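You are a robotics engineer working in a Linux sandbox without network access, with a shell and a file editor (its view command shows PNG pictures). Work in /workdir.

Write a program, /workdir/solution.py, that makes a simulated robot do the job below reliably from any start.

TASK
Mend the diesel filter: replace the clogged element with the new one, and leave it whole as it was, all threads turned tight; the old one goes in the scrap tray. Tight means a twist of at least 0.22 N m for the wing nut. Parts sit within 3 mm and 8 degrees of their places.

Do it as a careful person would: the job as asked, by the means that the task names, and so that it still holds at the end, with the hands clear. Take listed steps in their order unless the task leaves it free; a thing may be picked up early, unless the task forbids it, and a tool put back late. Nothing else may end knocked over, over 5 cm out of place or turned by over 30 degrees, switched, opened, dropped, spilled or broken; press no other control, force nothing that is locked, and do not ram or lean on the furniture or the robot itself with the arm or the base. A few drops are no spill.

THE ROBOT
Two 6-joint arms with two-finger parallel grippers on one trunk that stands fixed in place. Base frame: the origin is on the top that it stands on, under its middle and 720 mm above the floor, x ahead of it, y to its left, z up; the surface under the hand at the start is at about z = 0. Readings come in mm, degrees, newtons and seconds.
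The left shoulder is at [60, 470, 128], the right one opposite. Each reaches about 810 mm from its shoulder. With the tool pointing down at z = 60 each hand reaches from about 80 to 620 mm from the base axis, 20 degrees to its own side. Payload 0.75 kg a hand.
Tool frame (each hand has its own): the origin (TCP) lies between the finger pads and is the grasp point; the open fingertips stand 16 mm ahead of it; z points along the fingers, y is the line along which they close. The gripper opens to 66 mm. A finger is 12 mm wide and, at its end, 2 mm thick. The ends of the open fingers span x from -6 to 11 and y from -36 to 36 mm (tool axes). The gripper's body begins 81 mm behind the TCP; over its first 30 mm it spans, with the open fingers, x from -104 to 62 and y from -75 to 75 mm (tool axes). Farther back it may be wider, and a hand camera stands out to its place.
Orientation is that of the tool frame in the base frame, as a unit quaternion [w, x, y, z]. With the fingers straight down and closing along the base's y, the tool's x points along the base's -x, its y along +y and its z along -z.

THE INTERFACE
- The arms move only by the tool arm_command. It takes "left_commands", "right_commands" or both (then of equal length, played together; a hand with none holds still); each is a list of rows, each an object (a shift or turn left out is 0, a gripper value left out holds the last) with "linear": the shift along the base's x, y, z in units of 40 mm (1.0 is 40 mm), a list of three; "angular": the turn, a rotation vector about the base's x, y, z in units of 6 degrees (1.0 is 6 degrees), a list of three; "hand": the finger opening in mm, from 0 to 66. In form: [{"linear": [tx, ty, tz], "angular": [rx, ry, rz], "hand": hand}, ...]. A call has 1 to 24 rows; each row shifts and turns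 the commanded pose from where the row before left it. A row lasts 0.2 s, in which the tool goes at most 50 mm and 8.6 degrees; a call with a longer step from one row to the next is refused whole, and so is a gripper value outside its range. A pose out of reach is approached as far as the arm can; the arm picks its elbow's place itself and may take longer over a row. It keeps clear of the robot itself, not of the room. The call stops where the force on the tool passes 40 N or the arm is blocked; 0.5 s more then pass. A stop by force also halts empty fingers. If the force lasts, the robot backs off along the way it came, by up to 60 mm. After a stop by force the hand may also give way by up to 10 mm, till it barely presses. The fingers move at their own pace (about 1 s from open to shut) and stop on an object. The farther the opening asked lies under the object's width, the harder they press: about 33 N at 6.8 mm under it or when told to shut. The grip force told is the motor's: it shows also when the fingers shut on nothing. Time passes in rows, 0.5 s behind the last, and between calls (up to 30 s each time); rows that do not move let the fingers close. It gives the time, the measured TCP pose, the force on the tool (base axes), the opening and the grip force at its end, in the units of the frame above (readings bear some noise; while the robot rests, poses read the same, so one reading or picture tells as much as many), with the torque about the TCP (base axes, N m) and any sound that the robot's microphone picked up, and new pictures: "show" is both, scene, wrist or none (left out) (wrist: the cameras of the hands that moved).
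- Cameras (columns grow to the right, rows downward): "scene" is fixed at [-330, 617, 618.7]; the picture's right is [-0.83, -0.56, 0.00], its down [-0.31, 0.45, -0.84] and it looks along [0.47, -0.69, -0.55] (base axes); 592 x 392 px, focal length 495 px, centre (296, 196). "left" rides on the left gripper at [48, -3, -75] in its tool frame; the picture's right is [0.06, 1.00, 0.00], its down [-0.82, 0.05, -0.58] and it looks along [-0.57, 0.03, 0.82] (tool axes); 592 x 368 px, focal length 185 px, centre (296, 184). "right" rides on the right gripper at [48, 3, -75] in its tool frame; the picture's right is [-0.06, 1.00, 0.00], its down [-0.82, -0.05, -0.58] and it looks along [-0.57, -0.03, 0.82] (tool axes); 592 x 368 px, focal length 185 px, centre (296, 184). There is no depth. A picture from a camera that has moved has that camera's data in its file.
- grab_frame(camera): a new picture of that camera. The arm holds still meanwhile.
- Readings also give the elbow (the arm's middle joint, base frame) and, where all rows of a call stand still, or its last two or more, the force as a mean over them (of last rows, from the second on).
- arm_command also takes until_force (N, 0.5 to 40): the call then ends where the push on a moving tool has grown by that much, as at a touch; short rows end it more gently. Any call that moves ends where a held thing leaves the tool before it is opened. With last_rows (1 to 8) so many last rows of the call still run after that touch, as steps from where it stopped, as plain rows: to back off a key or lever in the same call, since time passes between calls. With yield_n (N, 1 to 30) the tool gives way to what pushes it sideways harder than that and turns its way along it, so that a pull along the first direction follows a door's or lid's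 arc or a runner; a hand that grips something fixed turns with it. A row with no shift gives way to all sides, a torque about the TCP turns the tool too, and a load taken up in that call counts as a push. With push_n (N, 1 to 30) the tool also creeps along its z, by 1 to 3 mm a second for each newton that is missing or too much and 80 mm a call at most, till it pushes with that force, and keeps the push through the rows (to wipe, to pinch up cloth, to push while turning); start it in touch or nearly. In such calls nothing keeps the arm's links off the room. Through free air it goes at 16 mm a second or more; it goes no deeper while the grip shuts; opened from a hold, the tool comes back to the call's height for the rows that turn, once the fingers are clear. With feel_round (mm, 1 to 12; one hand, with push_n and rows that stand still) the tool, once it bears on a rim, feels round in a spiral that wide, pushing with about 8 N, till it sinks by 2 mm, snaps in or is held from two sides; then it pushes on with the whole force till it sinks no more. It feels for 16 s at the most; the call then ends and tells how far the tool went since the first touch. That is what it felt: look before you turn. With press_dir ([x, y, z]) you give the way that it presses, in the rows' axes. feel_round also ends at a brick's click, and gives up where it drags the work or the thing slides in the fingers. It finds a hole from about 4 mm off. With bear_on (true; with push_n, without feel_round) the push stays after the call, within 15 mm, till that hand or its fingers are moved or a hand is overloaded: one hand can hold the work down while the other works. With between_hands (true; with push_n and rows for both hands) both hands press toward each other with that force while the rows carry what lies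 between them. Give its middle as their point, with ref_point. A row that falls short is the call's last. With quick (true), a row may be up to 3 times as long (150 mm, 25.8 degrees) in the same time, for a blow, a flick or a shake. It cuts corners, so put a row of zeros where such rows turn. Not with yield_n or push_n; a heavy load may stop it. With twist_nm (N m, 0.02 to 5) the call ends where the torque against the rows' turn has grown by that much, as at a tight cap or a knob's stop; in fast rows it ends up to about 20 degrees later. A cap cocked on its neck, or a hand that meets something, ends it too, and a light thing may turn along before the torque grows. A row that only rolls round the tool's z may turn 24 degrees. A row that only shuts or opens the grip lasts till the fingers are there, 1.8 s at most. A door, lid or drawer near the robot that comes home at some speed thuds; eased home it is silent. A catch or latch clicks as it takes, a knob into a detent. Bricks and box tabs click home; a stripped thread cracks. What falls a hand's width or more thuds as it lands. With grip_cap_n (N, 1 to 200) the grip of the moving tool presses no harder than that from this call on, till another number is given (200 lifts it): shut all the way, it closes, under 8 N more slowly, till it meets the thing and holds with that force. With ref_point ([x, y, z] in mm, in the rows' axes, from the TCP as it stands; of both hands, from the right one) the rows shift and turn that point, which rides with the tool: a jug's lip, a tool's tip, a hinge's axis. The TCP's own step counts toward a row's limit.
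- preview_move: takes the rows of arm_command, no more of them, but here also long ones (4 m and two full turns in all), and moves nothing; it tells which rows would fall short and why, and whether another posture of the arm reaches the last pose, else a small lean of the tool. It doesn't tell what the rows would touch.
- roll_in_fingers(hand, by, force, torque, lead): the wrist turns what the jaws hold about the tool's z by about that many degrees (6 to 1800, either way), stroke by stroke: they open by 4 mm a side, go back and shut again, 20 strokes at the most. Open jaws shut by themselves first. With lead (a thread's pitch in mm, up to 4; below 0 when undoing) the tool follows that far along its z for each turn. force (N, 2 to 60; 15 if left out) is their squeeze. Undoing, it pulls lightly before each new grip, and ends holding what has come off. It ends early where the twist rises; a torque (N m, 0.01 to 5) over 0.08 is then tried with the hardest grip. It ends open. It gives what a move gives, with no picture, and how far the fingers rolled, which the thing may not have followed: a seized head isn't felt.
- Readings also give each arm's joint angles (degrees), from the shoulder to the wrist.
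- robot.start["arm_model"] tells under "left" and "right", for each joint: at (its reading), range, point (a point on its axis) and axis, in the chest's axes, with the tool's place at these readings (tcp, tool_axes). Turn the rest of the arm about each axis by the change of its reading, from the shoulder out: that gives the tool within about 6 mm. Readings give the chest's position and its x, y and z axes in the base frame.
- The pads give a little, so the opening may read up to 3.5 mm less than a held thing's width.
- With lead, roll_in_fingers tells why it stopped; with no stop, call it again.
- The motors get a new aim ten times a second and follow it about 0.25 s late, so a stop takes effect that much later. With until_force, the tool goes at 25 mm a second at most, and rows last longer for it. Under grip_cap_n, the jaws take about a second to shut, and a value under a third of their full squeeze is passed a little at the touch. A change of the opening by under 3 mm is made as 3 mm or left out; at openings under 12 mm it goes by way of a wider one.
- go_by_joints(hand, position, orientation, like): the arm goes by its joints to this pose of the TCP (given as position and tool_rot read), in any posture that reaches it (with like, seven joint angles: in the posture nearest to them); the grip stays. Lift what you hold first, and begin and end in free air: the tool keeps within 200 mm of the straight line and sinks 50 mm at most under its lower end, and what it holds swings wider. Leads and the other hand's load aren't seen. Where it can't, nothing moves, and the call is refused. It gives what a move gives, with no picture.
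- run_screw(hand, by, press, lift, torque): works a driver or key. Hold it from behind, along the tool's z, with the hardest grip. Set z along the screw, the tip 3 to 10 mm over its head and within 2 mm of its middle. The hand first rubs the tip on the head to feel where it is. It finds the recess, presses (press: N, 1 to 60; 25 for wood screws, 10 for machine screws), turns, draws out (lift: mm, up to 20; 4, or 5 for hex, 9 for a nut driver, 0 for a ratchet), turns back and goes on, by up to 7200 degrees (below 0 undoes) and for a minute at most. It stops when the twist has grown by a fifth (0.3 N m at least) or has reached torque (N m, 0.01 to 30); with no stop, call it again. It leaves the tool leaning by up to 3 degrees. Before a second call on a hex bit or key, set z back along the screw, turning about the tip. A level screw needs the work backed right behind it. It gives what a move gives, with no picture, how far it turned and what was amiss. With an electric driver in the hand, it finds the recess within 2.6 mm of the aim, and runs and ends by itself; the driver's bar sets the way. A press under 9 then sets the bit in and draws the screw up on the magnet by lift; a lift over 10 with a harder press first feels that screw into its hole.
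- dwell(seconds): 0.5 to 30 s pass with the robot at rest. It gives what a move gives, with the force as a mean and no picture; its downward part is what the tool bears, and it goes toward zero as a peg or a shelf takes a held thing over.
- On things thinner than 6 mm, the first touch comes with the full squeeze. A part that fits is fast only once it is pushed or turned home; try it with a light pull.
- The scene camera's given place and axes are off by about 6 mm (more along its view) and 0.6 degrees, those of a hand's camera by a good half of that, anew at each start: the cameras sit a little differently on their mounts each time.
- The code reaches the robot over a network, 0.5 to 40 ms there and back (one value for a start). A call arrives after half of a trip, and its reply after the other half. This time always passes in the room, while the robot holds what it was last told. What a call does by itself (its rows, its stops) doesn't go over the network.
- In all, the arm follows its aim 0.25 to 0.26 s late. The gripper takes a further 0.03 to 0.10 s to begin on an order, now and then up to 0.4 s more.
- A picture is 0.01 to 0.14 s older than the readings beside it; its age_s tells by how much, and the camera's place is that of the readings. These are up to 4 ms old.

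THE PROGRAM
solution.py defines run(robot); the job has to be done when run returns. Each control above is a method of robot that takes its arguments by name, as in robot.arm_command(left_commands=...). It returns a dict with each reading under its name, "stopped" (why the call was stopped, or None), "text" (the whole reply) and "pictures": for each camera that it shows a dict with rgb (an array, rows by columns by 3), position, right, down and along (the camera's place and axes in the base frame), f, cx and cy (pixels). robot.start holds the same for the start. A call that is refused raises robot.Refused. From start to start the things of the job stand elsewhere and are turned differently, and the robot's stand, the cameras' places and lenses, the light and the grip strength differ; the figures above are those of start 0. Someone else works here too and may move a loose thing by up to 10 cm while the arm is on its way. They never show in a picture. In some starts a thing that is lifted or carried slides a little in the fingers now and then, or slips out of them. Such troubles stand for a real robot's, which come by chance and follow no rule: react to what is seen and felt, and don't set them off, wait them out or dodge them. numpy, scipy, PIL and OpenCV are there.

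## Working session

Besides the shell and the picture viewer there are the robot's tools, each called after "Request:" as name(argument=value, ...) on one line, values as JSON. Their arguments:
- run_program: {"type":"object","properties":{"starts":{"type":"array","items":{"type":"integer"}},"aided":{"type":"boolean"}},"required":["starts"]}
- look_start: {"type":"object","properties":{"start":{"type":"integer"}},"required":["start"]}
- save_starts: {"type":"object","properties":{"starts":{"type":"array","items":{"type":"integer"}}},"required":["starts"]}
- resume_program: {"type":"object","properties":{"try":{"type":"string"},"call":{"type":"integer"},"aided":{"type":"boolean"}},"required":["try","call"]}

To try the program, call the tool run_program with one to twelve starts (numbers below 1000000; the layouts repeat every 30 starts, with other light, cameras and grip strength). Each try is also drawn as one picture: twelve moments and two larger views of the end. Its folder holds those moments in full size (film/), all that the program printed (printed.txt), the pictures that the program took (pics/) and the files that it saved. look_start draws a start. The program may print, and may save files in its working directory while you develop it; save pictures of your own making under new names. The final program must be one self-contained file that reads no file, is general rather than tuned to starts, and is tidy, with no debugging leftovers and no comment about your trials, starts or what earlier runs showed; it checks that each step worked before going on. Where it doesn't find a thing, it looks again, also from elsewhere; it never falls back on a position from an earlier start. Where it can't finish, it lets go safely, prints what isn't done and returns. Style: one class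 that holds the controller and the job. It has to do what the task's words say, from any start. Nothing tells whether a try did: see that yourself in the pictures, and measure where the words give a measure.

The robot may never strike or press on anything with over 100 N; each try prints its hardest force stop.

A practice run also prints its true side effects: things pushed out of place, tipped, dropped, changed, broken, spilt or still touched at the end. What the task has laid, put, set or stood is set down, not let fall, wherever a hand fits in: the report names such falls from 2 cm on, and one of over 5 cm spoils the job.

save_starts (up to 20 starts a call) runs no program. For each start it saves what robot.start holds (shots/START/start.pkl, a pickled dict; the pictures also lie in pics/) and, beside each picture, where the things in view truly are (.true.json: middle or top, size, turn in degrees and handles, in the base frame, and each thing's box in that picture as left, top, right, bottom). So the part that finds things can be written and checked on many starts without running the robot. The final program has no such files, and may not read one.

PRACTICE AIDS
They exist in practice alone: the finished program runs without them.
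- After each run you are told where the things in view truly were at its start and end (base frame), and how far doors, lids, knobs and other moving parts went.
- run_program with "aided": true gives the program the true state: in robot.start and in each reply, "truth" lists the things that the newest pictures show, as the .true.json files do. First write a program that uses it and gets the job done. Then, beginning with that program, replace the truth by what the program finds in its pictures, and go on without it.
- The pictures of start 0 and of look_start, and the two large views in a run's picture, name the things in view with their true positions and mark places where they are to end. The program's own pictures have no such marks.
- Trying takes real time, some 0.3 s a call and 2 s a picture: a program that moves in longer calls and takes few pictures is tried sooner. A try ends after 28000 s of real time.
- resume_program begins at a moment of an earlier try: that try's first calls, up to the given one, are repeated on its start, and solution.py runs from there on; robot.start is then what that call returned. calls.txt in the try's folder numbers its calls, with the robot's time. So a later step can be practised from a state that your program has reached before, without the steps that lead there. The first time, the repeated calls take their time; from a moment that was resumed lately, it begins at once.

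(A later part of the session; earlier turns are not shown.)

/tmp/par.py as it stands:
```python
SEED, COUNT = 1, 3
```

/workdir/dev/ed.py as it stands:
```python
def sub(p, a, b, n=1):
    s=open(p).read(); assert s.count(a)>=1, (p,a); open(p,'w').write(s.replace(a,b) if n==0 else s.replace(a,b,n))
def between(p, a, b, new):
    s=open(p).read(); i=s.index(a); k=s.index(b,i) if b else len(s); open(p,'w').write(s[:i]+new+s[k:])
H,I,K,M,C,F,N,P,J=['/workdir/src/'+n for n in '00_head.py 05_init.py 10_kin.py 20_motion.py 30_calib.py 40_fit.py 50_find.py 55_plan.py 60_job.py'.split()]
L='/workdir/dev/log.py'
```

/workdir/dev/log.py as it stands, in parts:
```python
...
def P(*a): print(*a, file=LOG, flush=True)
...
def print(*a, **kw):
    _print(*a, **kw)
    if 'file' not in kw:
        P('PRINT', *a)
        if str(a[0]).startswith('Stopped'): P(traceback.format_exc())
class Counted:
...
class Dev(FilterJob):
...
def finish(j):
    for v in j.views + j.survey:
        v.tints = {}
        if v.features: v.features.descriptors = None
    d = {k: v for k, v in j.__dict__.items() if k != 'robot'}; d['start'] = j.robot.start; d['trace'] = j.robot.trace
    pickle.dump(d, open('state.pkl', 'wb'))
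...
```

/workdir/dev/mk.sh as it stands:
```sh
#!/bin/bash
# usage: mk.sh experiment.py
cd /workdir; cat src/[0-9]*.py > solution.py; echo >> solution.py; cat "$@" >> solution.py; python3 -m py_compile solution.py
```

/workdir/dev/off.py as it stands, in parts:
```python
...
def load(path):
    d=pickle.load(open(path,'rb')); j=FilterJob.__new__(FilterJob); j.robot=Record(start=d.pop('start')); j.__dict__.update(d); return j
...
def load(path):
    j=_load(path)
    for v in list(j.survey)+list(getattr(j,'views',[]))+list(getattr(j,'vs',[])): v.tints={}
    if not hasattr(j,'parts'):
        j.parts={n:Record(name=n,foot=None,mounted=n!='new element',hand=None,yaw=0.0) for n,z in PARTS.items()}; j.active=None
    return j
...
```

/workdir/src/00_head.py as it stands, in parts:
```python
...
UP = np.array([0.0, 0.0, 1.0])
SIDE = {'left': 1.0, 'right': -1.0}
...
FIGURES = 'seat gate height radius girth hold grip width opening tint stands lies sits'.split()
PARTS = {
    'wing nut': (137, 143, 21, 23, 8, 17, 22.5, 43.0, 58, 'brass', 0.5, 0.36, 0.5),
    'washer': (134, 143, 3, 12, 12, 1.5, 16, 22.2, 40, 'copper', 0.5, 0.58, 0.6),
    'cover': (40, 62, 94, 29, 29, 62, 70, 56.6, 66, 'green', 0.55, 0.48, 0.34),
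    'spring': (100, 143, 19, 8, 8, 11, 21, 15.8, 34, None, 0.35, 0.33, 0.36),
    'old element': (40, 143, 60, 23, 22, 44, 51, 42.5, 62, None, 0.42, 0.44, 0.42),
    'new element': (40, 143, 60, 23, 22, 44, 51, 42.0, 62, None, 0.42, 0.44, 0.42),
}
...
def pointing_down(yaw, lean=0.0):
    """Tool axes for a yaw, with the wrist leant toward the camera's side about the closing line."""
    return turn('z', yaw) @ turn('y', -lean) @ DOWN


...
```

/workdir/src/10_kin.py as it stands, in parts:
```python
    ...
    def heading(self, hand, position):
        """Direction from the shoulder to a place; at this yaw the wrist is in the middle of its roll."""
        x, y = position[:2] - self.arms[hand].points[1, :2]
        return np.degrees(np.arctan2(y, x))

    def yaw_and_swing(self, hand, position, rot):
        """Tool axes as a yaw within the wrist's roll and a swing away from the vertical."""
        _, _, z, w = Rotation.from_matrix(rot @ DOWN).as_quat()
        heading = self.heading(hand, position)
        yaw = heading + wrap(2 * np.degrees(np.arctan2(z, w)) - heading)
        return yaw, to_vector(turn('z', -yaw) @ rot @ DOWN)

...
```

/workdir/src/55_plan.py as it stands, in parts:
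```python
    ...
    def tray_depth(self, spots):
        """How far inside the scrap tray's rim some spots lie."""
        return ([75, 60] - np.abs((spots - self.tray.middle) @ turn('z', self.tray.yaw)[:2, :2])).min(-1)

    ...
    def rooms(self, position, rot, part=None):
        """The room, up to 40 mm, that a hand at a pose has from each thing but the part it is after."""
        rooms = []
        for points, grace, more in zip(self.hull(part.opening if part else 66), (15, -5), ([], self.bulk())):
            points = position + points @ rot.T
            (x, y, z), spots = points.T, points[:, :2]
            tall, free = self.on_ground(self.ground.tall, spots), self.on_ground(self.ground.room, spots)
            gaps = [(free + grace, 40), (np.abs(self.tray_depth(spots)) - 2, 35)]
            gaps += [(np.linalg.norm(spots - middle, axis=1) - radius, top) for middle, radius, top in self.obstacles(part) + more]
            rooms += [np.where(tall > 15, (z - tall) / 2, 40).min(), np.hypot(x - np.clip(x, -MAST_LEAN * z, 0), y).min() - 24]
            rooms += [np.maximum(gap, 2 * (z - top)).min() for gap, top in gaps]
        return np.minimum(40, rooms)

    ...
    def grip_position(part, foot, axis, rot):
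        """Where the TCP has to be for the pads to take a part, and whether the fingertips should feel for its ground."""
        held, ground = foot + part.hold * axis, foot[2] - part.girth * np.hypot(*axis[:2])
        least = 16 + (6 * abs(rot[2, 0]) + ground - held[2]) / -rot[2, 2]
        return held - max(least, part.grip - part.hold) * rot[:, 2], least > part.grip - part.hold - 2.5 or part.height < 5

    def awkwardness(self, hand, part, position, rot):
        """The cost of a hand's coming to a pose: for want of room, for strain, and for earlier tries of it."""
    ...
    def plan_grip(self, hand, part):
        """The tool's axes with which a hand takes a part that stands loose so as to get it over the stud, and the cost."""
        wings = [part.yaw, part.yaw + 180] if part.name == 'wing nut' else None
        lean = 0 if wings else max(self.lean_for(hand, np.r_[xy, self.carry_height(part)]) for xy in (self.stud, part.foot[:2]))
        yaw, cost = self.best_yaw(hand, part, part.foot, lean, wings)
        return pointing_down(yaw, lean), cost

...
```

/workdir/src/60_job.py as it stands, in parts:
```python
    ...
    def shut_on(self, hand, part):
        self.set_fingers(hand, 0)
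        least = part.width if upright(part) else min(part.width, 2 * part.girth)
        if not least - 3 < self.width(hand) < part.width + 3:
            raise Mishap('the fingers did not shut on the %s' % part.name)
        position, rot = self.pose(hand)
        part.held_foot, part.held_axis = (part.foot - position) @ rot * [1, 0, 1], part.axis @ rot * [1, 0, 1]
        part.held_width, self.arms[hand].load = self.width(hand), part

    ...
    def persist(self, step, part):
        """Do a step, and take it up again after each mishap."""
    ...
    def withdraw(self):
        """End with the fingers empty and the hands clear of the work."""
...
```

```bash
cd /workdir; cp -r src /tmp/src_051; cat > /tmp/e.py <<'E'
exec(open('/workdir/dev/ed.py').read())
sub(P,"""        rooms = []
        for points, grace, more in""","""        rooms, side = [], np.sign(self.tray_depth(position[:2]))    # the fingers must not shut across the tray's wall
        for points, grace, more in""")
sub(P,"(np.abs(self.tray_depth(spots)) - 2, 35)]","(side * self.tray_depth(spots) - 2, 44)]")
sub(J,"< part.width + 3:","< part.width + 1.8:")
sub(H,"51, 42.5, 62","51, 42.2, 62")
sub(H,"51, 42.0, 62","51, 42.2, 62")
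E
python3 /tmp/e.py; cat > /tmp/a.py <<'E'
exec(open('/workdir/dev/off.py').read())
j=load('/workdir/runs/051_start221/state.pkl'); j.tried=[]
j.tray=Record(middle=np.array([125,-227.5]),yaw=90)
j.now=[t for t in j.trace if t['n']==365][0]
p=j.parts['old element']; p.foot=np.array([157.4,-130.7,0]); p.axis=UP
for h in SIDE:
    rot,c=j.plan_grip(h,p); print(h,c,j.yaw_and_swing(h,p.foot,rot))
for yaw in j.heading('right',p.foot)+np.arange(-150,151,15):
    rot=pointing_down(yaw); pos=j.grip_position(p,p.foot,UP,rot)[0]
    print(round(yaw), round(j.awkwardness('right',p,pos,rot)), j.rooms(pos,rot,p).round())
E
python3 /tmp/a.py
```

```text
left 366.01642411952344 (np.float64(-65.79927226598367), array([  0., -30.,  -0.]))
right 266.77158377192643 (np.float64(-76.00113758422879), array([0., 0., 0.]))
-76 267 [40. 40. 15.  1. 40. 40. 40. 40. 40. 40. 40. 35. 40. 40. 40. 40. 40. 40. 40. 40. 40. 40. 40. 40. 40. 40. 40. 40. 40. 40. 40. 40. 18. 40.]
-61 324 [40. 40. 15. -4. 40. 40. 40. 40. 40. 40. 40. 39. 40. 40. 40. 40. 40. 40. 40. 40. 40. 40. 40. 40. 40. 40. 40. 40. 40. 40. 40. 40. 20. 40.]
-46 392 [ 40.  40.  15. -10.  40.  40.  40.  40.  40.  40.  40.  40.  40.  40.  40.  40.  40.  40.  40.  40.  40.  40.  40.  40.  40.  40.  40.  40.  40.  40.  40.  40.  27.
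  40.]
-31 456 [ 40.  40.  15. -13.  40.  40.  40.  40.  40.  40.  40.  40.  40.  40.  40.  40.  40.  40.  40.  40.  40.  40.  40.  40.  40.  40.  40.  40.  40.  40.  40.  40.  15.
  40.]
-16 475 [ 40.  40.  15. -15.  40.  40.  40.  40.  40.  40.  40.  40.  40.  40.  40.  40.  40.  40.  40.  40.  40.  40.  40.  40.  40.  40.  40.  40.  40.  40.  40.  40.  16.
  40.]
-1 464 [ 40.  40.  15. -14.  40.  40.  40.  40.  40.  40.  40.  40.  40.  40.  40.  40.  40.  40.  40.  40.  40.  40.  40.  40.  40.  40.  40.  40.  40.  40.  40.  40.  15.
  40.]
14 471 [ 40.  40.  15. -15.  40.  40.  40.  40.  40.  40.  40.  40.  40.  40.  40.  40.  40.  40.  40.  40.  40.  40.  40.  40.  40.  40.  40.  40.  40.  40.  40.  40.  16.
  40.]
29 437 [ 40.  40.  15. -14.  40.  40.  40.  40.  40.  40.  40.  40.  40.  40.  40.  40.  40.  40.  40.  40.  40.  40.  40.  40.  40.  40.  40.  40.  40.  40.  40.  40.  28.
  40.]
44 426 [ 40.  40.  15. -10.  40.  40.  40.  40.  40.  40.  40.  39.  40.  40.  40.  40.  40.  40.  40.  40.  40.  31.  40.  40.  40.  40.  40.  40.  40.  40.  40.  40.   4.
  40.]
59 579 [ 40.  40.  15.  -5.  40.  40.  40.  40.  40.  40.  40.  35.  40.  40.  40.  40.  40.  40.  40.  40.  40.   8.  40.  40.  40.  40.  40.  40.  40.  40.  40.  40. -19.
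  40.]
74 415 [40. 40. 16.  3. 40. 40. 40. 40. 40. 40. 40. 35. 40. 40. 40. 40. 40. 40. 40. 40. 40. 18. 40. 40. 40. 40. 40. 40. 40. 40. 40. 40. -9. 40.]
89 360 [40. 40. 23.  9. 40. 40. 40. 40. 40. 40. 40. 35. 40. 40. 40. 40. 40. 40. 40. 40. 40. 21. 40. 40. 40. 40. 40. 40. 40. 40. 40. 40. -6. 40.]
104 548 [ 40.  40.  15.   1.  40.  40.  40.  40.  40.  40.  40.  35.  40.  40.  40.  40.  40.  40.  40.  40.  40.  10.  40.  40.  40.  40.  40.  40.  40.  40.  40.  40. -17.
  40.]
119 336 [40. 40. 15. -4. 40. 40. 40. 40. 40. 40. 40. 39. 40. 40. 40. 40. 40. 33. 40. 40. 40. 35. 40. 40. 40. 40. 40. 40. 40. 40. 40. 40.  8. 40.]
134 386 [ 40.  40.  15. -10.  40.  40.  40.  40.  40.  40.  40.  40.  40.  40.  40.  40.  40.  31.  40.  40.  40.  40.  40.  40.  40.  40.  40.  40.  40.  40.  40.  40.  27.
  40.]
149 456 [ 40.  40.  15. -13.  40.  40.  40.  40.  40.  40.  40.  40.  40.  40.  40.  40.  40.  28.  40.  40.  40.  40.  40.  40.  40.  40.  40.  40.  40.  40.  40.  40.  15.
  40.]
164 500 [ 40.  40.  15. -15.  40.  40.  40.  40.  40.  40.  40.  40.  40.  40.  40.  40.  40.  36.  40.  40.  40.  40.  40.  40.  40.  40.  40.  40.  40.  40.  40.  40.  16.
  40.]
179 484 [ 40.  40.  15. -14.  40.  40.  40.  40.  40.  40.  40.  40.  40.  40.  40.  40.  40.  40.  40.  40.  40.  40.  40.  40.  40.  40.  40.  40.  40.  40.  40.  40.  15.
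  40.]
194 510 [ 40.  40.  15. -15.  40.  40.  40.  40.  40.  40.  40.  40.  40.  40.  40.  40.  40.  40.  40.  40.  40.  40.  40.  40.  40.  40.  40.  40.  40.  40.  40.  40.  16.
  40.]
209 476 [ 40.  40.  15. -14.  40.  40.  40.  40.  40.  40.  40.  40.  40.  40.  40.  40.  40.  40.  40.  40.  40.  40.  40.  40.  40.  40.  40.  40.  40.  40.  40.  40.  28.
  40.]
224 454 [ 40.  40.  15. -10.  40.  40.  40.  40.  40.  40.  40.  39.  40.  40.  40.  40.  40.  40.  40.  40.  40.  40.  40.  40.  40.  40.  40.  40.  40.  40.  40.  40.  19.
  40.]
```

```bash
cd /workdir; dev/mk.sh dev/log.py
```

```text
(no output)
```

Request:
run_program(starts=[221,223,224,225,226,227,228,229], aided=true)

```text
start 221: the program ran to its end; ended at 1080 s after 872 calls; force stops 0; side effects: none; picture: runs/052_start221/film.png
truly, at the start (base frame, mm): filter head middle [183.0, -7.0, 72.0], turned -128.0 degrees; new element middle [85.0, 219.0, 39.0], turned 37.0 degrees; filter cover middle [183.0, -7.0, 87.0], turned -128.0 degrees; copper washer middle [183.0, -7.0, 135.0], turned -128.0 degrees; wing nut middle [183.0, -7.0, 147.0], turned -128.0 degrees; scrap top [134.0, -229.0, 4.0], turned -92.0 degrees; leaflet middle [423.0, -28.0, 133.0], turned -89.0 degrees; scrap tray middle [134.0, -229.0, 18.0], turned -92.0 degrees; filter board middle [134.0, 218.0, 11.0], turned -107.0 degrees
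truly, at the end (base frame, mm): filter head middle [183.0, -11.0, 72.0], turned -129.0 degrees; new element middle [184.0, -12.0, 70.0], turned 43.0 degrees; filter spring middle [183.0, -11.0, 110.0], turned -128.0 degrees; filter cover middle [183.0, -11.0, 87.0], turned -128.0 degrees; copper washer middle [183.0, -12.0, 135.0], turned 5.0 degrees; wing nut middle [183.0, -11.0, 147.0], turned 28.0 degrees; clogged element middle [132.0, -227.0, 34.0], turned 166.0 degrees; scrap top [134.0, -229.0, 4.0], turned -92.0 degrees; scrap tray middle [134.0, -229.0, 18.0], turned -92.0 degrees; filter board middle [134.0, 217.0, 11.0], turned -107.0 degrees; thick short bolt middle [502.0, 419.0, 11.0], turned 67.0 degrees; leaflet middle [423.0, -28.0, 133.0], turned -89.0 degrees; thin short bolt middle [528.0, 455.0, 9.0], turned 105.0 degrees; big nut middle [519.0, 471.0, 9.0], turned -70.0 degrees
Trying again: the washer has left the fingers.
The filter is mended and the old element is in the scrap tray.

start 223: the program ran to its end; ended at 999 s after 853 calls; force stops 0; side effects: none; picture: runs/052_start223/film.png
truly, at the start (base frame, mm): filter head middle [185.0, -17.0, 72.0], turned 90.0 degrees; new element middle [146.0, -275.0, 39.0], turned -157.0 degrees; filter cover middle [185.0, -17.0, 87.0], turned 90.0 degrees; copper washer middle [185.0, -17.0, 135.0], turned 90.0 degrees; wing nut middle [185.0, -17.0, 147.0], turned 90.0 degrees; scrap top [186.0, 160.0, 4.0], turned 90.0 degrees; scrap tray middle [186.0, 160.0, 18.0], turned 90.0 degrees; filter board middle [157.0, -248.0, 11.0], turned 75.0 degrees
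truly, at the end (base frame, mm): filter head middle [185.0, -18.0, 72.0], turned 90.0 degrees; filter cover middle [185.0, -17.0, 87.0], turned 90.0 degrees; copper washer middle [186.0, -18.0, 135.0], turned 81.0 degrees; wing nut middle [185.0, -18.0, 147.0], turned -157.0 degrees; clogged element middle [183.0, 163.0, 34.0], turned 142.0 degrees; scrap top [186.0, 160.0, 4.0], turned 90.0 degrees; filter board middle [157.0, -248.0, 11.0], turned 75.0 degrees; scrap tray middle [186.0, 160.0, 18.0], turned 90.0 degrees
The filter is mended and the old element is in the scrap tray.

start 224: the program ran to its end; ended at 940 s after 801 calls; force stops 0; side effects: none; picture: runs/052_start224/film.png
truly, at the start (base frame, mm): filter head middle [202.0, -1.0, 72.0], turned -137.0 degrees; new element middle [146.0, 219.0, 39.0], turned 19.0 degrees; filter cover middle [202.0, -1.0, 87.0], turned -137.0 degrees; copper washer middle [202.0, -1.0, 135.0], turned -137.0 degrees; wing nut middle [202.0, -1.0, 147.0], turned -137.0 degrees; scrap top [127.0, -266.0, 4.0], turned -73.0 degrees; leaflet middle [473.0, -74.0, 133.0], turned -102.0 degrees; scrap tray middle [127.0, -266.0, 18.0], turned -73.0 degrees; filter board middle [104.0, 225.0, 11.0], turned -82.0 degrees
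truly, at the end (base frame, mm): filter head middle [202.0, -4.0, 72.0], turned -138.0 degrees; new element middle [201.0, -5.0, 70.0], turned 16.0 degrees; filter spring middle [202.0, -5.0, 110.0], turned -141.0 degrees; filter cover middle [201.0, -4.0, 87.0], turned -138.0 degrees; copper washer middle [201.0, -5.0, 135.0], turned -131.0 degrees; wing nut middle [202.0, -4.0, 147.0], turned -159.0 degrees; clogged element middle [123.0, -264.0, 34.0], turned -169.0 degrees; scrap top [127.0, -266.0, 4.0], turned -73.0 degrees; scrap tray middle [127.0, -266.0, 18.0], turned -73.0 degrees; filter board middle [104.0, 225.0, 11.0], turned -82.0 degrees; thick short bolt middle [502.0, 419.0, 11.0], turned 67.0 degrees; leaflet middle [473.0, -74.0, 133.0], turned -102.0 degrees; thin short bolt middle [528.0, 455.0, 9.0], turned 105.0 degrees; big nut middle [519.0, 471.0, 9.0], turned -70.0 degrees
The filter is mended and the old element is in the scrap tray.

start 225: the program ran to its end; ended at 980 s after 831 calls; force stops 0; side effects: none; picture: runs/052_start225/film.png
truly, at the start (base frame, mm): filter head middle [236.0, 0.0, 72.0], turned -81.0 degrees; new element middle [137.0, 183.0, 39.0], turned -129.0 degrees; filter cover middle [236.0, 0.0, 87.0], turned -81.0 degrees; copper washer middle [236.0, 0.0, 135.0], turned -81.0 degrees; wing nut middle [236.0, 0.0, 147.0], turned -81.0 degrees; scrap top [115.0, -196.0, 4.0], turned -69.0 degrees; leaflet middle [467.0, -82.0, 133.0], turned -79.0 degrees; scrap tray middle [115.0, -196.0, 18.0], turned -69.0 degrees; filter board middle [96.0, 215.0, 11.0], turned -74.0 degrees
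truly, at the end (base frame, mm): filter head middle [235.0, 6.0, 72.0], turned -80.0 degrees; filter cover middle [235.0, 6.0, 87.0], turned -80.0 degrees; copper washer middle [235.0, 6.0, 135.0], turned -83.0 degrees; wing nut middle [235.0, 6.0, 147.0], turned 1.0 degrees; clogged element middle [112.0, -197.0, 34.0], turned -116.0 degrees; scrap top [115.0, -196.0, 4.0], turned -69.0 degrees; scrap tray middle [115.0, -196.0, 18.0], turned -69.0 degrees; filter board middle [96.0, 215.0, 11.0], turned -74.0 degrees; leaflet middle [467.0, -82.0, 133.0], turned -79.0 degrees
truly, parts that move: ball stud turns from 0 (shut) to 22 (open) degrees: -0 at the start, -0 to -0 on the way, -0 at the end
The filter is mended and the old element is in the scrap tray.

start 226: the program ran to its end; ended at 1099 s after 863 calls; force stops 0; side effects: none; picture: runs/052_start226/film.png
truly, at the start (base frame, mm): filter head middle [129.0, 14.0, 72.0], turned -101.0 degrees; new element middle [92.0, 222.0, 39.0], turned -74.0 degrees; filter cover middle [129.0, 14.0, 87.0], turned -101.0 degrees; copper washer middle [129.0, 14.0, 135.0], turned -101.0 degrees; wing nut middle [129.0, 14.0, 147.0], turned -101.0 degrees; scrap top [45.0, -200.0, 4.0], turned -83.0 degrees; leaflet middle [374.0, -16.0, 133.0], turned -96.0 degrees; pebble middle [561.0, -297.0, 4.0], turned -13.0 degrees; scrap tray middle [45.0, -200.0, 18.0], turned -83.0 degrees; filter board middle [28.0, 265.0, 11.0], turned -72.0 degrees
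truly, at the end (base frame, mm): filter head middle [127.0, 19.0, 72.0], turned -102.0 degrees; filter cover middle [127.0, 20.0, 87.0], turned -102.0 degrees; copper washer middle [127.0, 20.0, 135.0], turned -105.0 degrees; wing nut middle [127.0, 19.0, 147.0], turned 2.0 degrees; clogged element middle [47.0, -200.0, 34.0], turned -119.0 degrees; scrap top [45.0, -200.0, 4.0], turned -83.0 degrees; filter board middle [28.0, 265.0, 11.0], turned -72.0 degrees; scrap tray middle [45.0, -200.0, 18.0], turned -83.0 degrees; thick short bolt middle [452.0, 469.0, 11.0], turned 67.0 degrees; leaflet middle [374.0, -16.0, 133.0], turned -96.0 degrees; thin short bolt middle [478.0, 505.0, 9.0], turned 105.0 degrees; big nut middle [469.0, 521.0, 9.0], turned -70.0 degrees; pebble middle [561.0, -297.0, 4.0], turned -13.0 degrees
truly, parts that move: ball stud turns from 0 (shut) to 22 (open) degrees: -0 at the start, -0 to -0 on the way, -0 at the end
Trying again: the spring does not stand where it should.
The filter is mended and the old element is in the scrap tray.

start 227: the program ran to its end; ended at 932 s after 785 calls; force stops 0; side effects: none; picture: runs/052_start227/film.png
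truly, at the start (base frame, mm): filter head middle [145.0, 26.0, 72.0], turned -109.0 degrees; new element middle [64.0, 277.0, 39.0], turned 27.0 degrees; filter cover middle [145.0, 26.0, 87.0], turned -109.0 degrees; copper washer middle [145.0, 26.0, 135.0], turned -109.0 degrees; wing nut middle [145.0, 26.0, 147.0], turned -109.0 degrees; leaflet middle [453.0, 85.0, 133.0], turned -81.0 degrees; scrap tray middle [108.0, -186.0, 18.0], turned -108.0 degrees; filter board middle [92.0, 254.0, 11.0], turned -116.0 degrees
truly, at the end (base frame, mm): filter head middle [144.0, 29.0, 72.0], turned -110.0 degrees; filter cover middle [144.0, 28.0, 87.0], turned -111.0 degrees; copper washer middle [144.0, 29.0, 135.0], turned -123.0 degrees; wing nut middle [144.0, 29.0, 147.0], turned 2.0 degrees; clogged element middle [108.0, -184.0, 34.0], turned 177.0 degrees; scrap top [108.0, -186.0, 4.0], turned -108.0 degrees; filter board middle [92.0, 254.0, 11.0], turned -116.0 degrees; scrap tray middle [108.0, -186.0, 18.0], turned -108.0 degrees; leaflet middle [453.0, 85.0, 133.0], turned -81.0 degrees
truly, parts that move: ball stud turns from 0 (shut) to 22 (open) degrees: -0 at the start, -0 to -0 on the way, -0 at the end
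The filter is mended and the old element is in the scrap tray.

start 228: the program ran to its end; ended at 990 s after 858 calls; force stops 0; side effects: none; picture: runs/052_start228/film.png
truly, at the start (base frame, mm): filter head middle [202.0, -20.0, 72.0], turned 84.0 degrees; new element middle [133.0, -241.0, 39.0], turned 57.0 degrees; filter cover middle [202.0, -20.0, 87.0], turned 84.0 degrees; copper washer middle [202.0, -20.0, 135.0], turned 84.0 degrees; wing nut middle [202.0, -20.0, 147.0], turned 84.0 degrees; scrap top [168.0, 187.0, 4.0], turned 91.0 degrees; scrap tray middle [168.0, 187.0, 18.0], turned 91.0 degrees; filter board middle [133.0, -279.0, 11.0], turned 70.0 degrees
truly, at the end (base frame, mm): filter head middle [202.0, -22.0, 72.0], turned 84.0 degrees; filter cover middle [202.0, -22.0, 87.0], turned 140.0 degrees; copper washer middle [202.0, -22.0, 135.0], turned 95.0 degrees; wing nut middle [202.0, -22.0, 147.0], turned -155.0 degrees; clogged element middle [171.0, 186.0, 34.0], turned 133.0 degrees; filter board middle [133.0, -279.0, 11.0], turned 70.0 degrees; scrap tray middle [168.0, 187.0, 18.0], turned 91.0 degrees
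The filter is mended and the old element is in the scrap tray.

start 229: the program ran to its end; ended at 1062 s after 859 calls; force stops 0; side effects: none; picture: runs/052_start229/film.png
truly, at the start (base frame, mm): filter head middle [138.0, 31.0, 72.0], turned 93.0 degrees; new element middle [75.0, -175.0, 39.0], turned 9.0 degrees; filter cover middle [138.0, 31.0, 87.0], turned 93.0 degrees; copper washer middle [138.0, 31.0, 135.0], turned 93.0 degrees; wing nut middle [138.0, 31.0, 147.0], turned 93.0 degrees; scrap top [118.0, 240.0, 4.0], turned 105.0 degrees; scrap tray middle [118.0, 240.0, 18.0], turned 105.0 degrees
truly, at the end (base frame, mm): filter head middle [138.0, 30.0, 72.0], turned 93.0 degrees; filter cover middle [138.0, 30.0, 87.0], turned 71.0 degrees; copper washer middle [138.0, 30.0, 135.0], turned 90.0 degrees; wing nut middle [138.0, 30.0, 147.0], turned -174.0 degrees; clogged element middle [117.0, 238.0, 34.0], turned 172.0 degrees; scrap top [118.0, 240.0, 4.0], turned 105.0 degrees; scrap tray middle [118.0, 240.0, 18.0], turned 105.0 degrees; filter board middle [126.0, -173.0, 11.0], turned 85.0 degrees
truly, parts that move: ball stud turns from 0 (shut) to 22 (open) degrees: -0 at the start, -0 to -0 on the way, -0 at the end
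Trying again: the fingers did not shut on the cover.
The filter is mended and the old element is in the scrap tray.
```

```bash
cd /workdir; ls dev; grep -n -B16 -A25 "did not shut" runs/052_start229/out.txt | grep -v "pose 0" | cut -c1-330 | sed -E 's/ +/ /g; s/ \]/]/g; s/\[ /[/g; s/-> None//'
```

```text
ba1.py
ba2.py
ba3.py
base.py
dbg.py
e1.py
e2.py
e3.py
e4.py
e5.py
e6.py
e7.py
e8.py
e9.py
e_quant.py
ed.py
exp_carry.py
exp_drop.py
exp_slip.py
kin.py
kinc.py
log.py
mk.sh
mont.py
off.py
show.sh
trk.py
vis.py
x.py
276- sink (right, 111.13, 1.00) -> True | n11 at [138.62 30.24 118.72] F [0.5, 1.7, 8.6] w 15.8 g 32
277- let_go (right)  | n2 at [138.89 30.12 118.69] F [1.2, 1.3, 0.1] w 33.7 g 0
278- > inspect (right, spring) [call 487, 618 s]
279- view 52 call 492 tcp [139.17 30.31 189.4] | head [138, 30, 72] y93 t0; new [139, 30, 70] y17 t0; spring [139, 32, 110] y90 t0; cover [225, 288, 47] y-10 t0; washer [-16, 254, 2] y-178 t0; nut [9, 168, 11] y-83 t0; clo [117, 238, 34] y172 t0
280- fit_stud ([138.57 30.35]) -> ([138.61 30.57], 1.00) 
281- inspect -> True 
282-> mount (cover) [call 492, 623 s]
283- > fetch (left, cover) [call 492, 623 s]
284- plan_grip (left, cover) -> (R, 104.93) | n0 at [235.82 335.92 296.25] F [-0.2, 0.6, -0.9] w 62.0 g 0
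285- view 53 call 499 tcp [225.04 288.3 189.81] | head [138, 30, 72] y93 t0; new [139, 30, 70] y17 t0; spring [139, 32, 110] y90 t0; cover [225, 288, 47] y-10 t0; washer [-16, 254, 2] y-178 t0; nut [9, 168, 11] y-83 t0; clo [117, 238, 34] y172 t0
286- view 54 call 502 tcp [225.57 287.84 149.14] | head [138, 30, 72] y93 t0; new [139, 30, 70] y17 t0; spring [139, 32, 110] y90 t0; cover [225, 288, 47] y-10 t0; washer [-16, 254, 2] y-178 t0; nut [9, 168, 11] y-83 t0; clo [117, 238, 34] y172 t0
287- pose 1.54 [224.5 288.5] L0 axis [0. 0. 1.]
288- fit_part (cover, [224.53 288.52 0.]) -> [224.59 288.4 0.] 
289- > grasp (left, cover, R) [call 502, 639 s]
290- poise (left, [224.59 288.4 116.], R)  | n10 at [225.96 288.08 115.88] F [0.4, -0.7, 2.0] w 66.0 g 0 miss [1.37 -0.32 -0.12]
291- sink (left, 70.00) -> True | n3 at [230.77 283.11 78.41] F [2.4, -1.8, 17.3] w 65.3 g 0
292:PRINT Trying again: the fingers did not shut on the cover.
293-> recover (cover) [call 517, 657 s]
294- > search (cover) [call 518, 659 s]
295- > look_round (left, [224.59 288.4]) [call 518, 659 s]
296- view 55 call 524 tcp [217.74 285.65 190.1] | head [138, 30, 72] y93 t0; new [139, 30, 70] y17 t0; spring [139, 32, 110] y90 t0; cover [202, 343, 47] y-10 t0; washer [-16, 254, 2] y-178 t0; nut [9, 168, 11] y-83 t0; clo [117, 238, 34] y172 t0
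297- view 56 call 529 tcp [229.21 282.53 189.95] | head [138, 30, 72] y93 t0; new [139, 30, 70] y17 t0; spring [139, 32, 110] y90 t0; cover [202, 343, 47] y-10 t0; washer [-16, 254, 2] y-178 t0; nut [9, 168, 11] y-83 t0; clo [117, 238, 34] y172 t0
298- view 57 call 534 tcp [228.53 296.31 189.61] | head [138, 30, 72] y93 t0; new [139, 30, 70] y17 t0; spring [139, 32, 110] y90 t0; cover [202, 343, 47] y-10 t0; washer [-16, 254, 2] y-178 t0; nut [9, 168, 11] y-83 t0; clo [117, 238, 34] y172 t0
299- guesses 1.81 [200. 343.] L0 up; 1.80 [199. 343.] L0 up; 1.21 [187. 361.] L0 lies; 1.11 [201. 361.] L0 lies
300- > look_round (left, [200.39 343.4], 139) [call 534, 679 s]
301- view 58 call 540 tcp [193.42 338.65 141.61] | head [138, 30, 72] y93 t0; new [139, 30, 70] y17 t0; spring [139, 32, 110] y90 t0; cover [202, 343, 47] y-10 t0; washer [-16, 254, 2] y-178 t0; nut [9, 168, 11] y-83 t0; clo [117, 238, 34] y172 t0
302-RSS 330 cpu 64
303- view 59 call 546 tcp [206.23 338.11 142.15] | head [138, 30, 72] y93 t0; new [139, 30, 70] y17 t0; spring [139, 32, 110] y90 t0; cover [202, 343, 47] y-10 t0; washer [-16, 254, 2] y-178 t0; nut [9, 168, 11] y-83 t0; clo [117, 238, 34] y172 t0
304- view 60 call 552 tcp [203.19 350.07 143.61] | head [138, 30, 72] y93 t0; new [139, 30, 70] y17 t0; spring [139, 32, 110] y90 t0; cover [202, 343, 47] y-10 t0; washer [-16, 254, 2] y-178 t0; nut [9, 168, 11] y-83 t0; clo [117, 238, 34] y172 t0
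305- pose 1.47 [200.4 343.4] L0 axis [0. 0. 1.]
306- fit_part (cover, [200.39 343.4 0.]) -> [200.58 343.33 -0.] 
307- plan_grip (left, cover) -> (R, 35.47) | n0 at [203.19 350.07 143.61] F [0.0, -0.4, 2.6] w 66.0 g 0
308- handy (cover) -> True 
309-> mount (cover) [call 552, 726 s]
310- > fetch (left, cover) [call 552, 726 s]
311- plan_grip (left, cover) -> (R, 35.47) | n0 at [203.19 350.07 143.61] F [0.0, -0.4, 2.6] w 66.0 g 0
312- view 61 call 558 tcp [201.18 342.14 190.1] | head [138, 30, 72] y93 t0; new [139, 30, 70] y17 t0; spring [139, 32, 110] y90 t0; cover [202, 343, 47] y-10 t0; washer [-16, 254, 2] y-178 t0; nut [9, 168, 11] y-83 t0; clo [117, 238, 34] y172 t0
313- view 62 call 561 tcp [200.69 343.09 148.81] | head [138, 30, 72] y93 t0; new [139, 30, 70] y17 t0; spring [139, 32, 110] y90 t0; cover [202, 343, 47] y-10 t0; washer [-16, 254, 2] y-178 t0; nut [9, 168, 11] y-83 t0; clo [117, 238, 34] y172 t0
314- pose 1.48 [200.6 343.3] L0 axis [0. 0. 1.]
315- fit_part (cover, [200.58 343.33 -0.]) -> [200.69 343.36 -0.] 
316- > grasp (left, cover, R) [call 561, 740 s]
317- poise (left, [200.69 343.36 116.], R)  | n4 at [200.8 343.23 115.85] F [1.0, -0.6, 2.4] w 66.0 g 0 miss [0.11 -0.13 -0.15]
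```

```bash
cd /workdir; cat dev/exp_slip.py; cat dev/mk.sh; cat > dev/exp_resume.py <<'E'
def run(robot):
    d = pickle.load(open(STATE, 'rb'))
    j = Dev(Counted(robot)); j.views = []; j.names = []; j.snaps = {}; j.robot.job = j
    j.__dict__.update(pickle.loads(d['snaps'][CALL])); j.ground = d['ground']; j.survey = d['survey']; j.names = []; j.depth = 0
    for n, p in j.parts.items(): p.__dict__.update(zip(FIGURES, PARTS[n]))
    try:
        for step, name in STEPS: j.persist(getattr(j, step), j.parts[name])
        j.withdraw()
    except Exception: P(traceback.format_exc()); print(traceback.format_exc()[-300:])
    finish(j)
E
echo "STATE, CALL, STEPS = '/workdir/runs/051_start221/state.pkl', 366, [('scrap','old element')]" > /tmp/par.py; dev/mk.sh dev/log.py dev/exp_resume.py /tmp/par.py; sed -n 362,370p runs/051_start221/calls.txt | cut -c1-150
```

```text
class Slippy(Counted):
    """Opens the fingers once in some steps, at a random row of the carry."""
    def arm_command(s, **kw):
        j = s.job; call = Counted.__getattr__(s, 'arm_command')
        (key, rows), = kw.items(); hand = key.split('_')[0]; load = j.arms[hand].load
        step = j.names[0] if j.names else ''
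        if load is None or load.mounted or step in s.done or any(n.startswith('recover') for n in j.names) or not any(step.startswith(w) for w in s.wanted):
            return call(**kw)
        if s.left is None: s.left = int(s.rng.integers(3, 36))
        if s.left >= len(rows):
            s.left -= len(rows); return call(**kw)
        k, s.left = s.left, None; s.done.add(step)
        rows = [dict(r) for r in rows]; rows[k]['hand'] = min(66.0, j.width(hand) + 16)
        o = call(**{key: rows[:k + 1]})
        _print('DROP', step, np.round(o[hand + '_position'])); P('DROP', step, o[hand + '_position'])
        call(**{key: [{'hand': 0.0}]})
        return call(**{key: rows[k + 1:] or [{'hand': 0.0}]})
def run(robot):
    r = Slippy(robot); r.done = set(); r.left = None; r.rng = np.random.default_rng(int(robot.start['left_position'][0] * 10) + SEED)
    steps = ['strip(wing', 'strip(washer', 'strip(cover', 'strip(spring', 'scrap', 'mount(new', 'mount(spring', 'mount(cover', 'mount(washer', 'fasten']
    r.wanted = list(r.rng.choice(steps, COUNT, replace=False))
    j = Dev(r); j.views = []; j.names = []; j.snaps = {}; j.robot.job = j
    try: j.run()
    except Exception: P(traceback.format_exc()); print(traceback.format_exc()[-300:])
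    P('END', j.robot.n, j.now['time_s'])
    finish(j)
#!/bin/bash
# usage: mk.sh experiment.py
cd /workdir; cat src/[0-9]*.py > solution.py; echo >> solution.py; cat "$@" >> solution.py; python3 -m py_compile solution.py
362 500.6 s go_by_joints
363 504.3 s arm_command
364 505.7 s arm_command
365 506.4 s arm_command
366 506.4 s grab_frame
367 509.9 s arm_command
368 510.6 s go_by_joints
369 516.0 s arm_command
370 517.1 s arm_command
```

```bash
cd /workdir; python3 - <<'E'
exec(open('/workdir/dev/ed.py').read())
sub('/workdir/dev/exp_resume.py',"j = Dev(Counted(robot));","j = Dev.__new__(Dev); j.robot = Counted(robot); j.now = robot.start; j.matches = [];")
E
dev/mk.sh dev/log.py dev/exp_resume.py /tmp/par.py; grep -n "robot.start" src/*
```

```text
src/05_init.py:2:        self.robot, self.now = robot, robot.start
src/10_kin.py:5:        model = self.robot.start['arm_model'][hand]
src/10_kin.py:6:        chest = np.array(self.robot.start['chest position'], float)
```

Request:
resume_program(try="051_start221", call=365, aided=true)

```text
start 221: the program ran to its end; ended at 579 s after 57 calls; force stops 0; side effects: none; picture: runs/053_start221/film.png
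truly, at the start (base frame, mm): filter head middle [183.0, -7.0, 72.0], turned -128.0 degrees; new element middle [85.0, 219.0, 39.0], turned 37.0 degrees; filter cover middle [183.0, -7.0, 87.0], turned -128.0 degrees; copper washer middle [183.0, -7.0, 135.0], turned -128.0 degrees; wing nut middle [183.0, -7.0, 147.0], turned -128.0 degrees; scrap top [134.0, -229.0, 4.0], turned -92.0 degrees; leaflet middle [423.0, -28.0, 133.0], turned -89.0 degrees; scrap tray middle [134.0, -229.0, 18.0], turned -92.0 degrees; filter board middle [134.0, 218.0, 11.0], turned -107.0 degrees
truly, at the end (base frame, mm): filter head middle [183.0, -8.0, 72.0], turned -128.0 degrees; new element middle [85.0, 219.0, 39.0], turned 37.0 degrees; filter spring middle [288.0, 277.0, 10.0], turned -47.0 degrees; filter cover middle [279.0, -357.0, 47.0], turned 167.0 degrees; copper washer middle [266.0, -238.0, 2.0], turned -19.0 degrees; wing nut middle [255.0, -142.0, 11.0], turned -96.0 degrees; clogged element middle [131.0, -226.0, 34.0], turned -90.0 degrees; scrap top [134.0, -231.0, 4.0], turned -93.0 degrees; scrap tray middle [134.0, -231.0, 18.0], turned -93.0 degrees; filter board middle [134.0, 218.0, 11.0], turned -107.0 degrees; thick short bolt middle [502.0, 419.0, 11.0], turned 67.0 degrees; leaflet middle [423.0, -28.0, 133.0], turned -89.0 degrees; thin short bolt middle [528.0, 455.0, 9.0], turned 105.0 degrees; big nut middle [519.0, 471.0, 9.0], turned -70.0 degrees
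truly, parts that move: ball stud turns from 0 (shut) to 22 (open) degrees: -0 at the start, -0 to -0 on the way, -0 at the end
```

```bash
cd /workdir; cat > /tmp/a.py <<'E'
exec(open('/workdir/dev/off.py').read())
j=load('/workdir/runs/052_start224/state.pkl')
ims=[cv2.rotate(v.rgb,cv2.ROTATE_180) for v in j.survey]
sc=j.robot.start['pictures']['scene']['rgb']
print(len(ims), sc.shape)
a=cv2.resize(sc[0:220,220:520],None,fx=3.9,fy=3.9,interpolation=cv2.INTER_CUBIC)
b=np.hstack([ims[0],ims[8]])
a=cv2.resize(a,(b.shape[1],a.shape[0]))
cv2.imwrite('/tmp/m.png',np.vstack([a,b])[...,::-1])
E
python3 /tmp/a.py
```

```text
16 (392, 592, 3)
```

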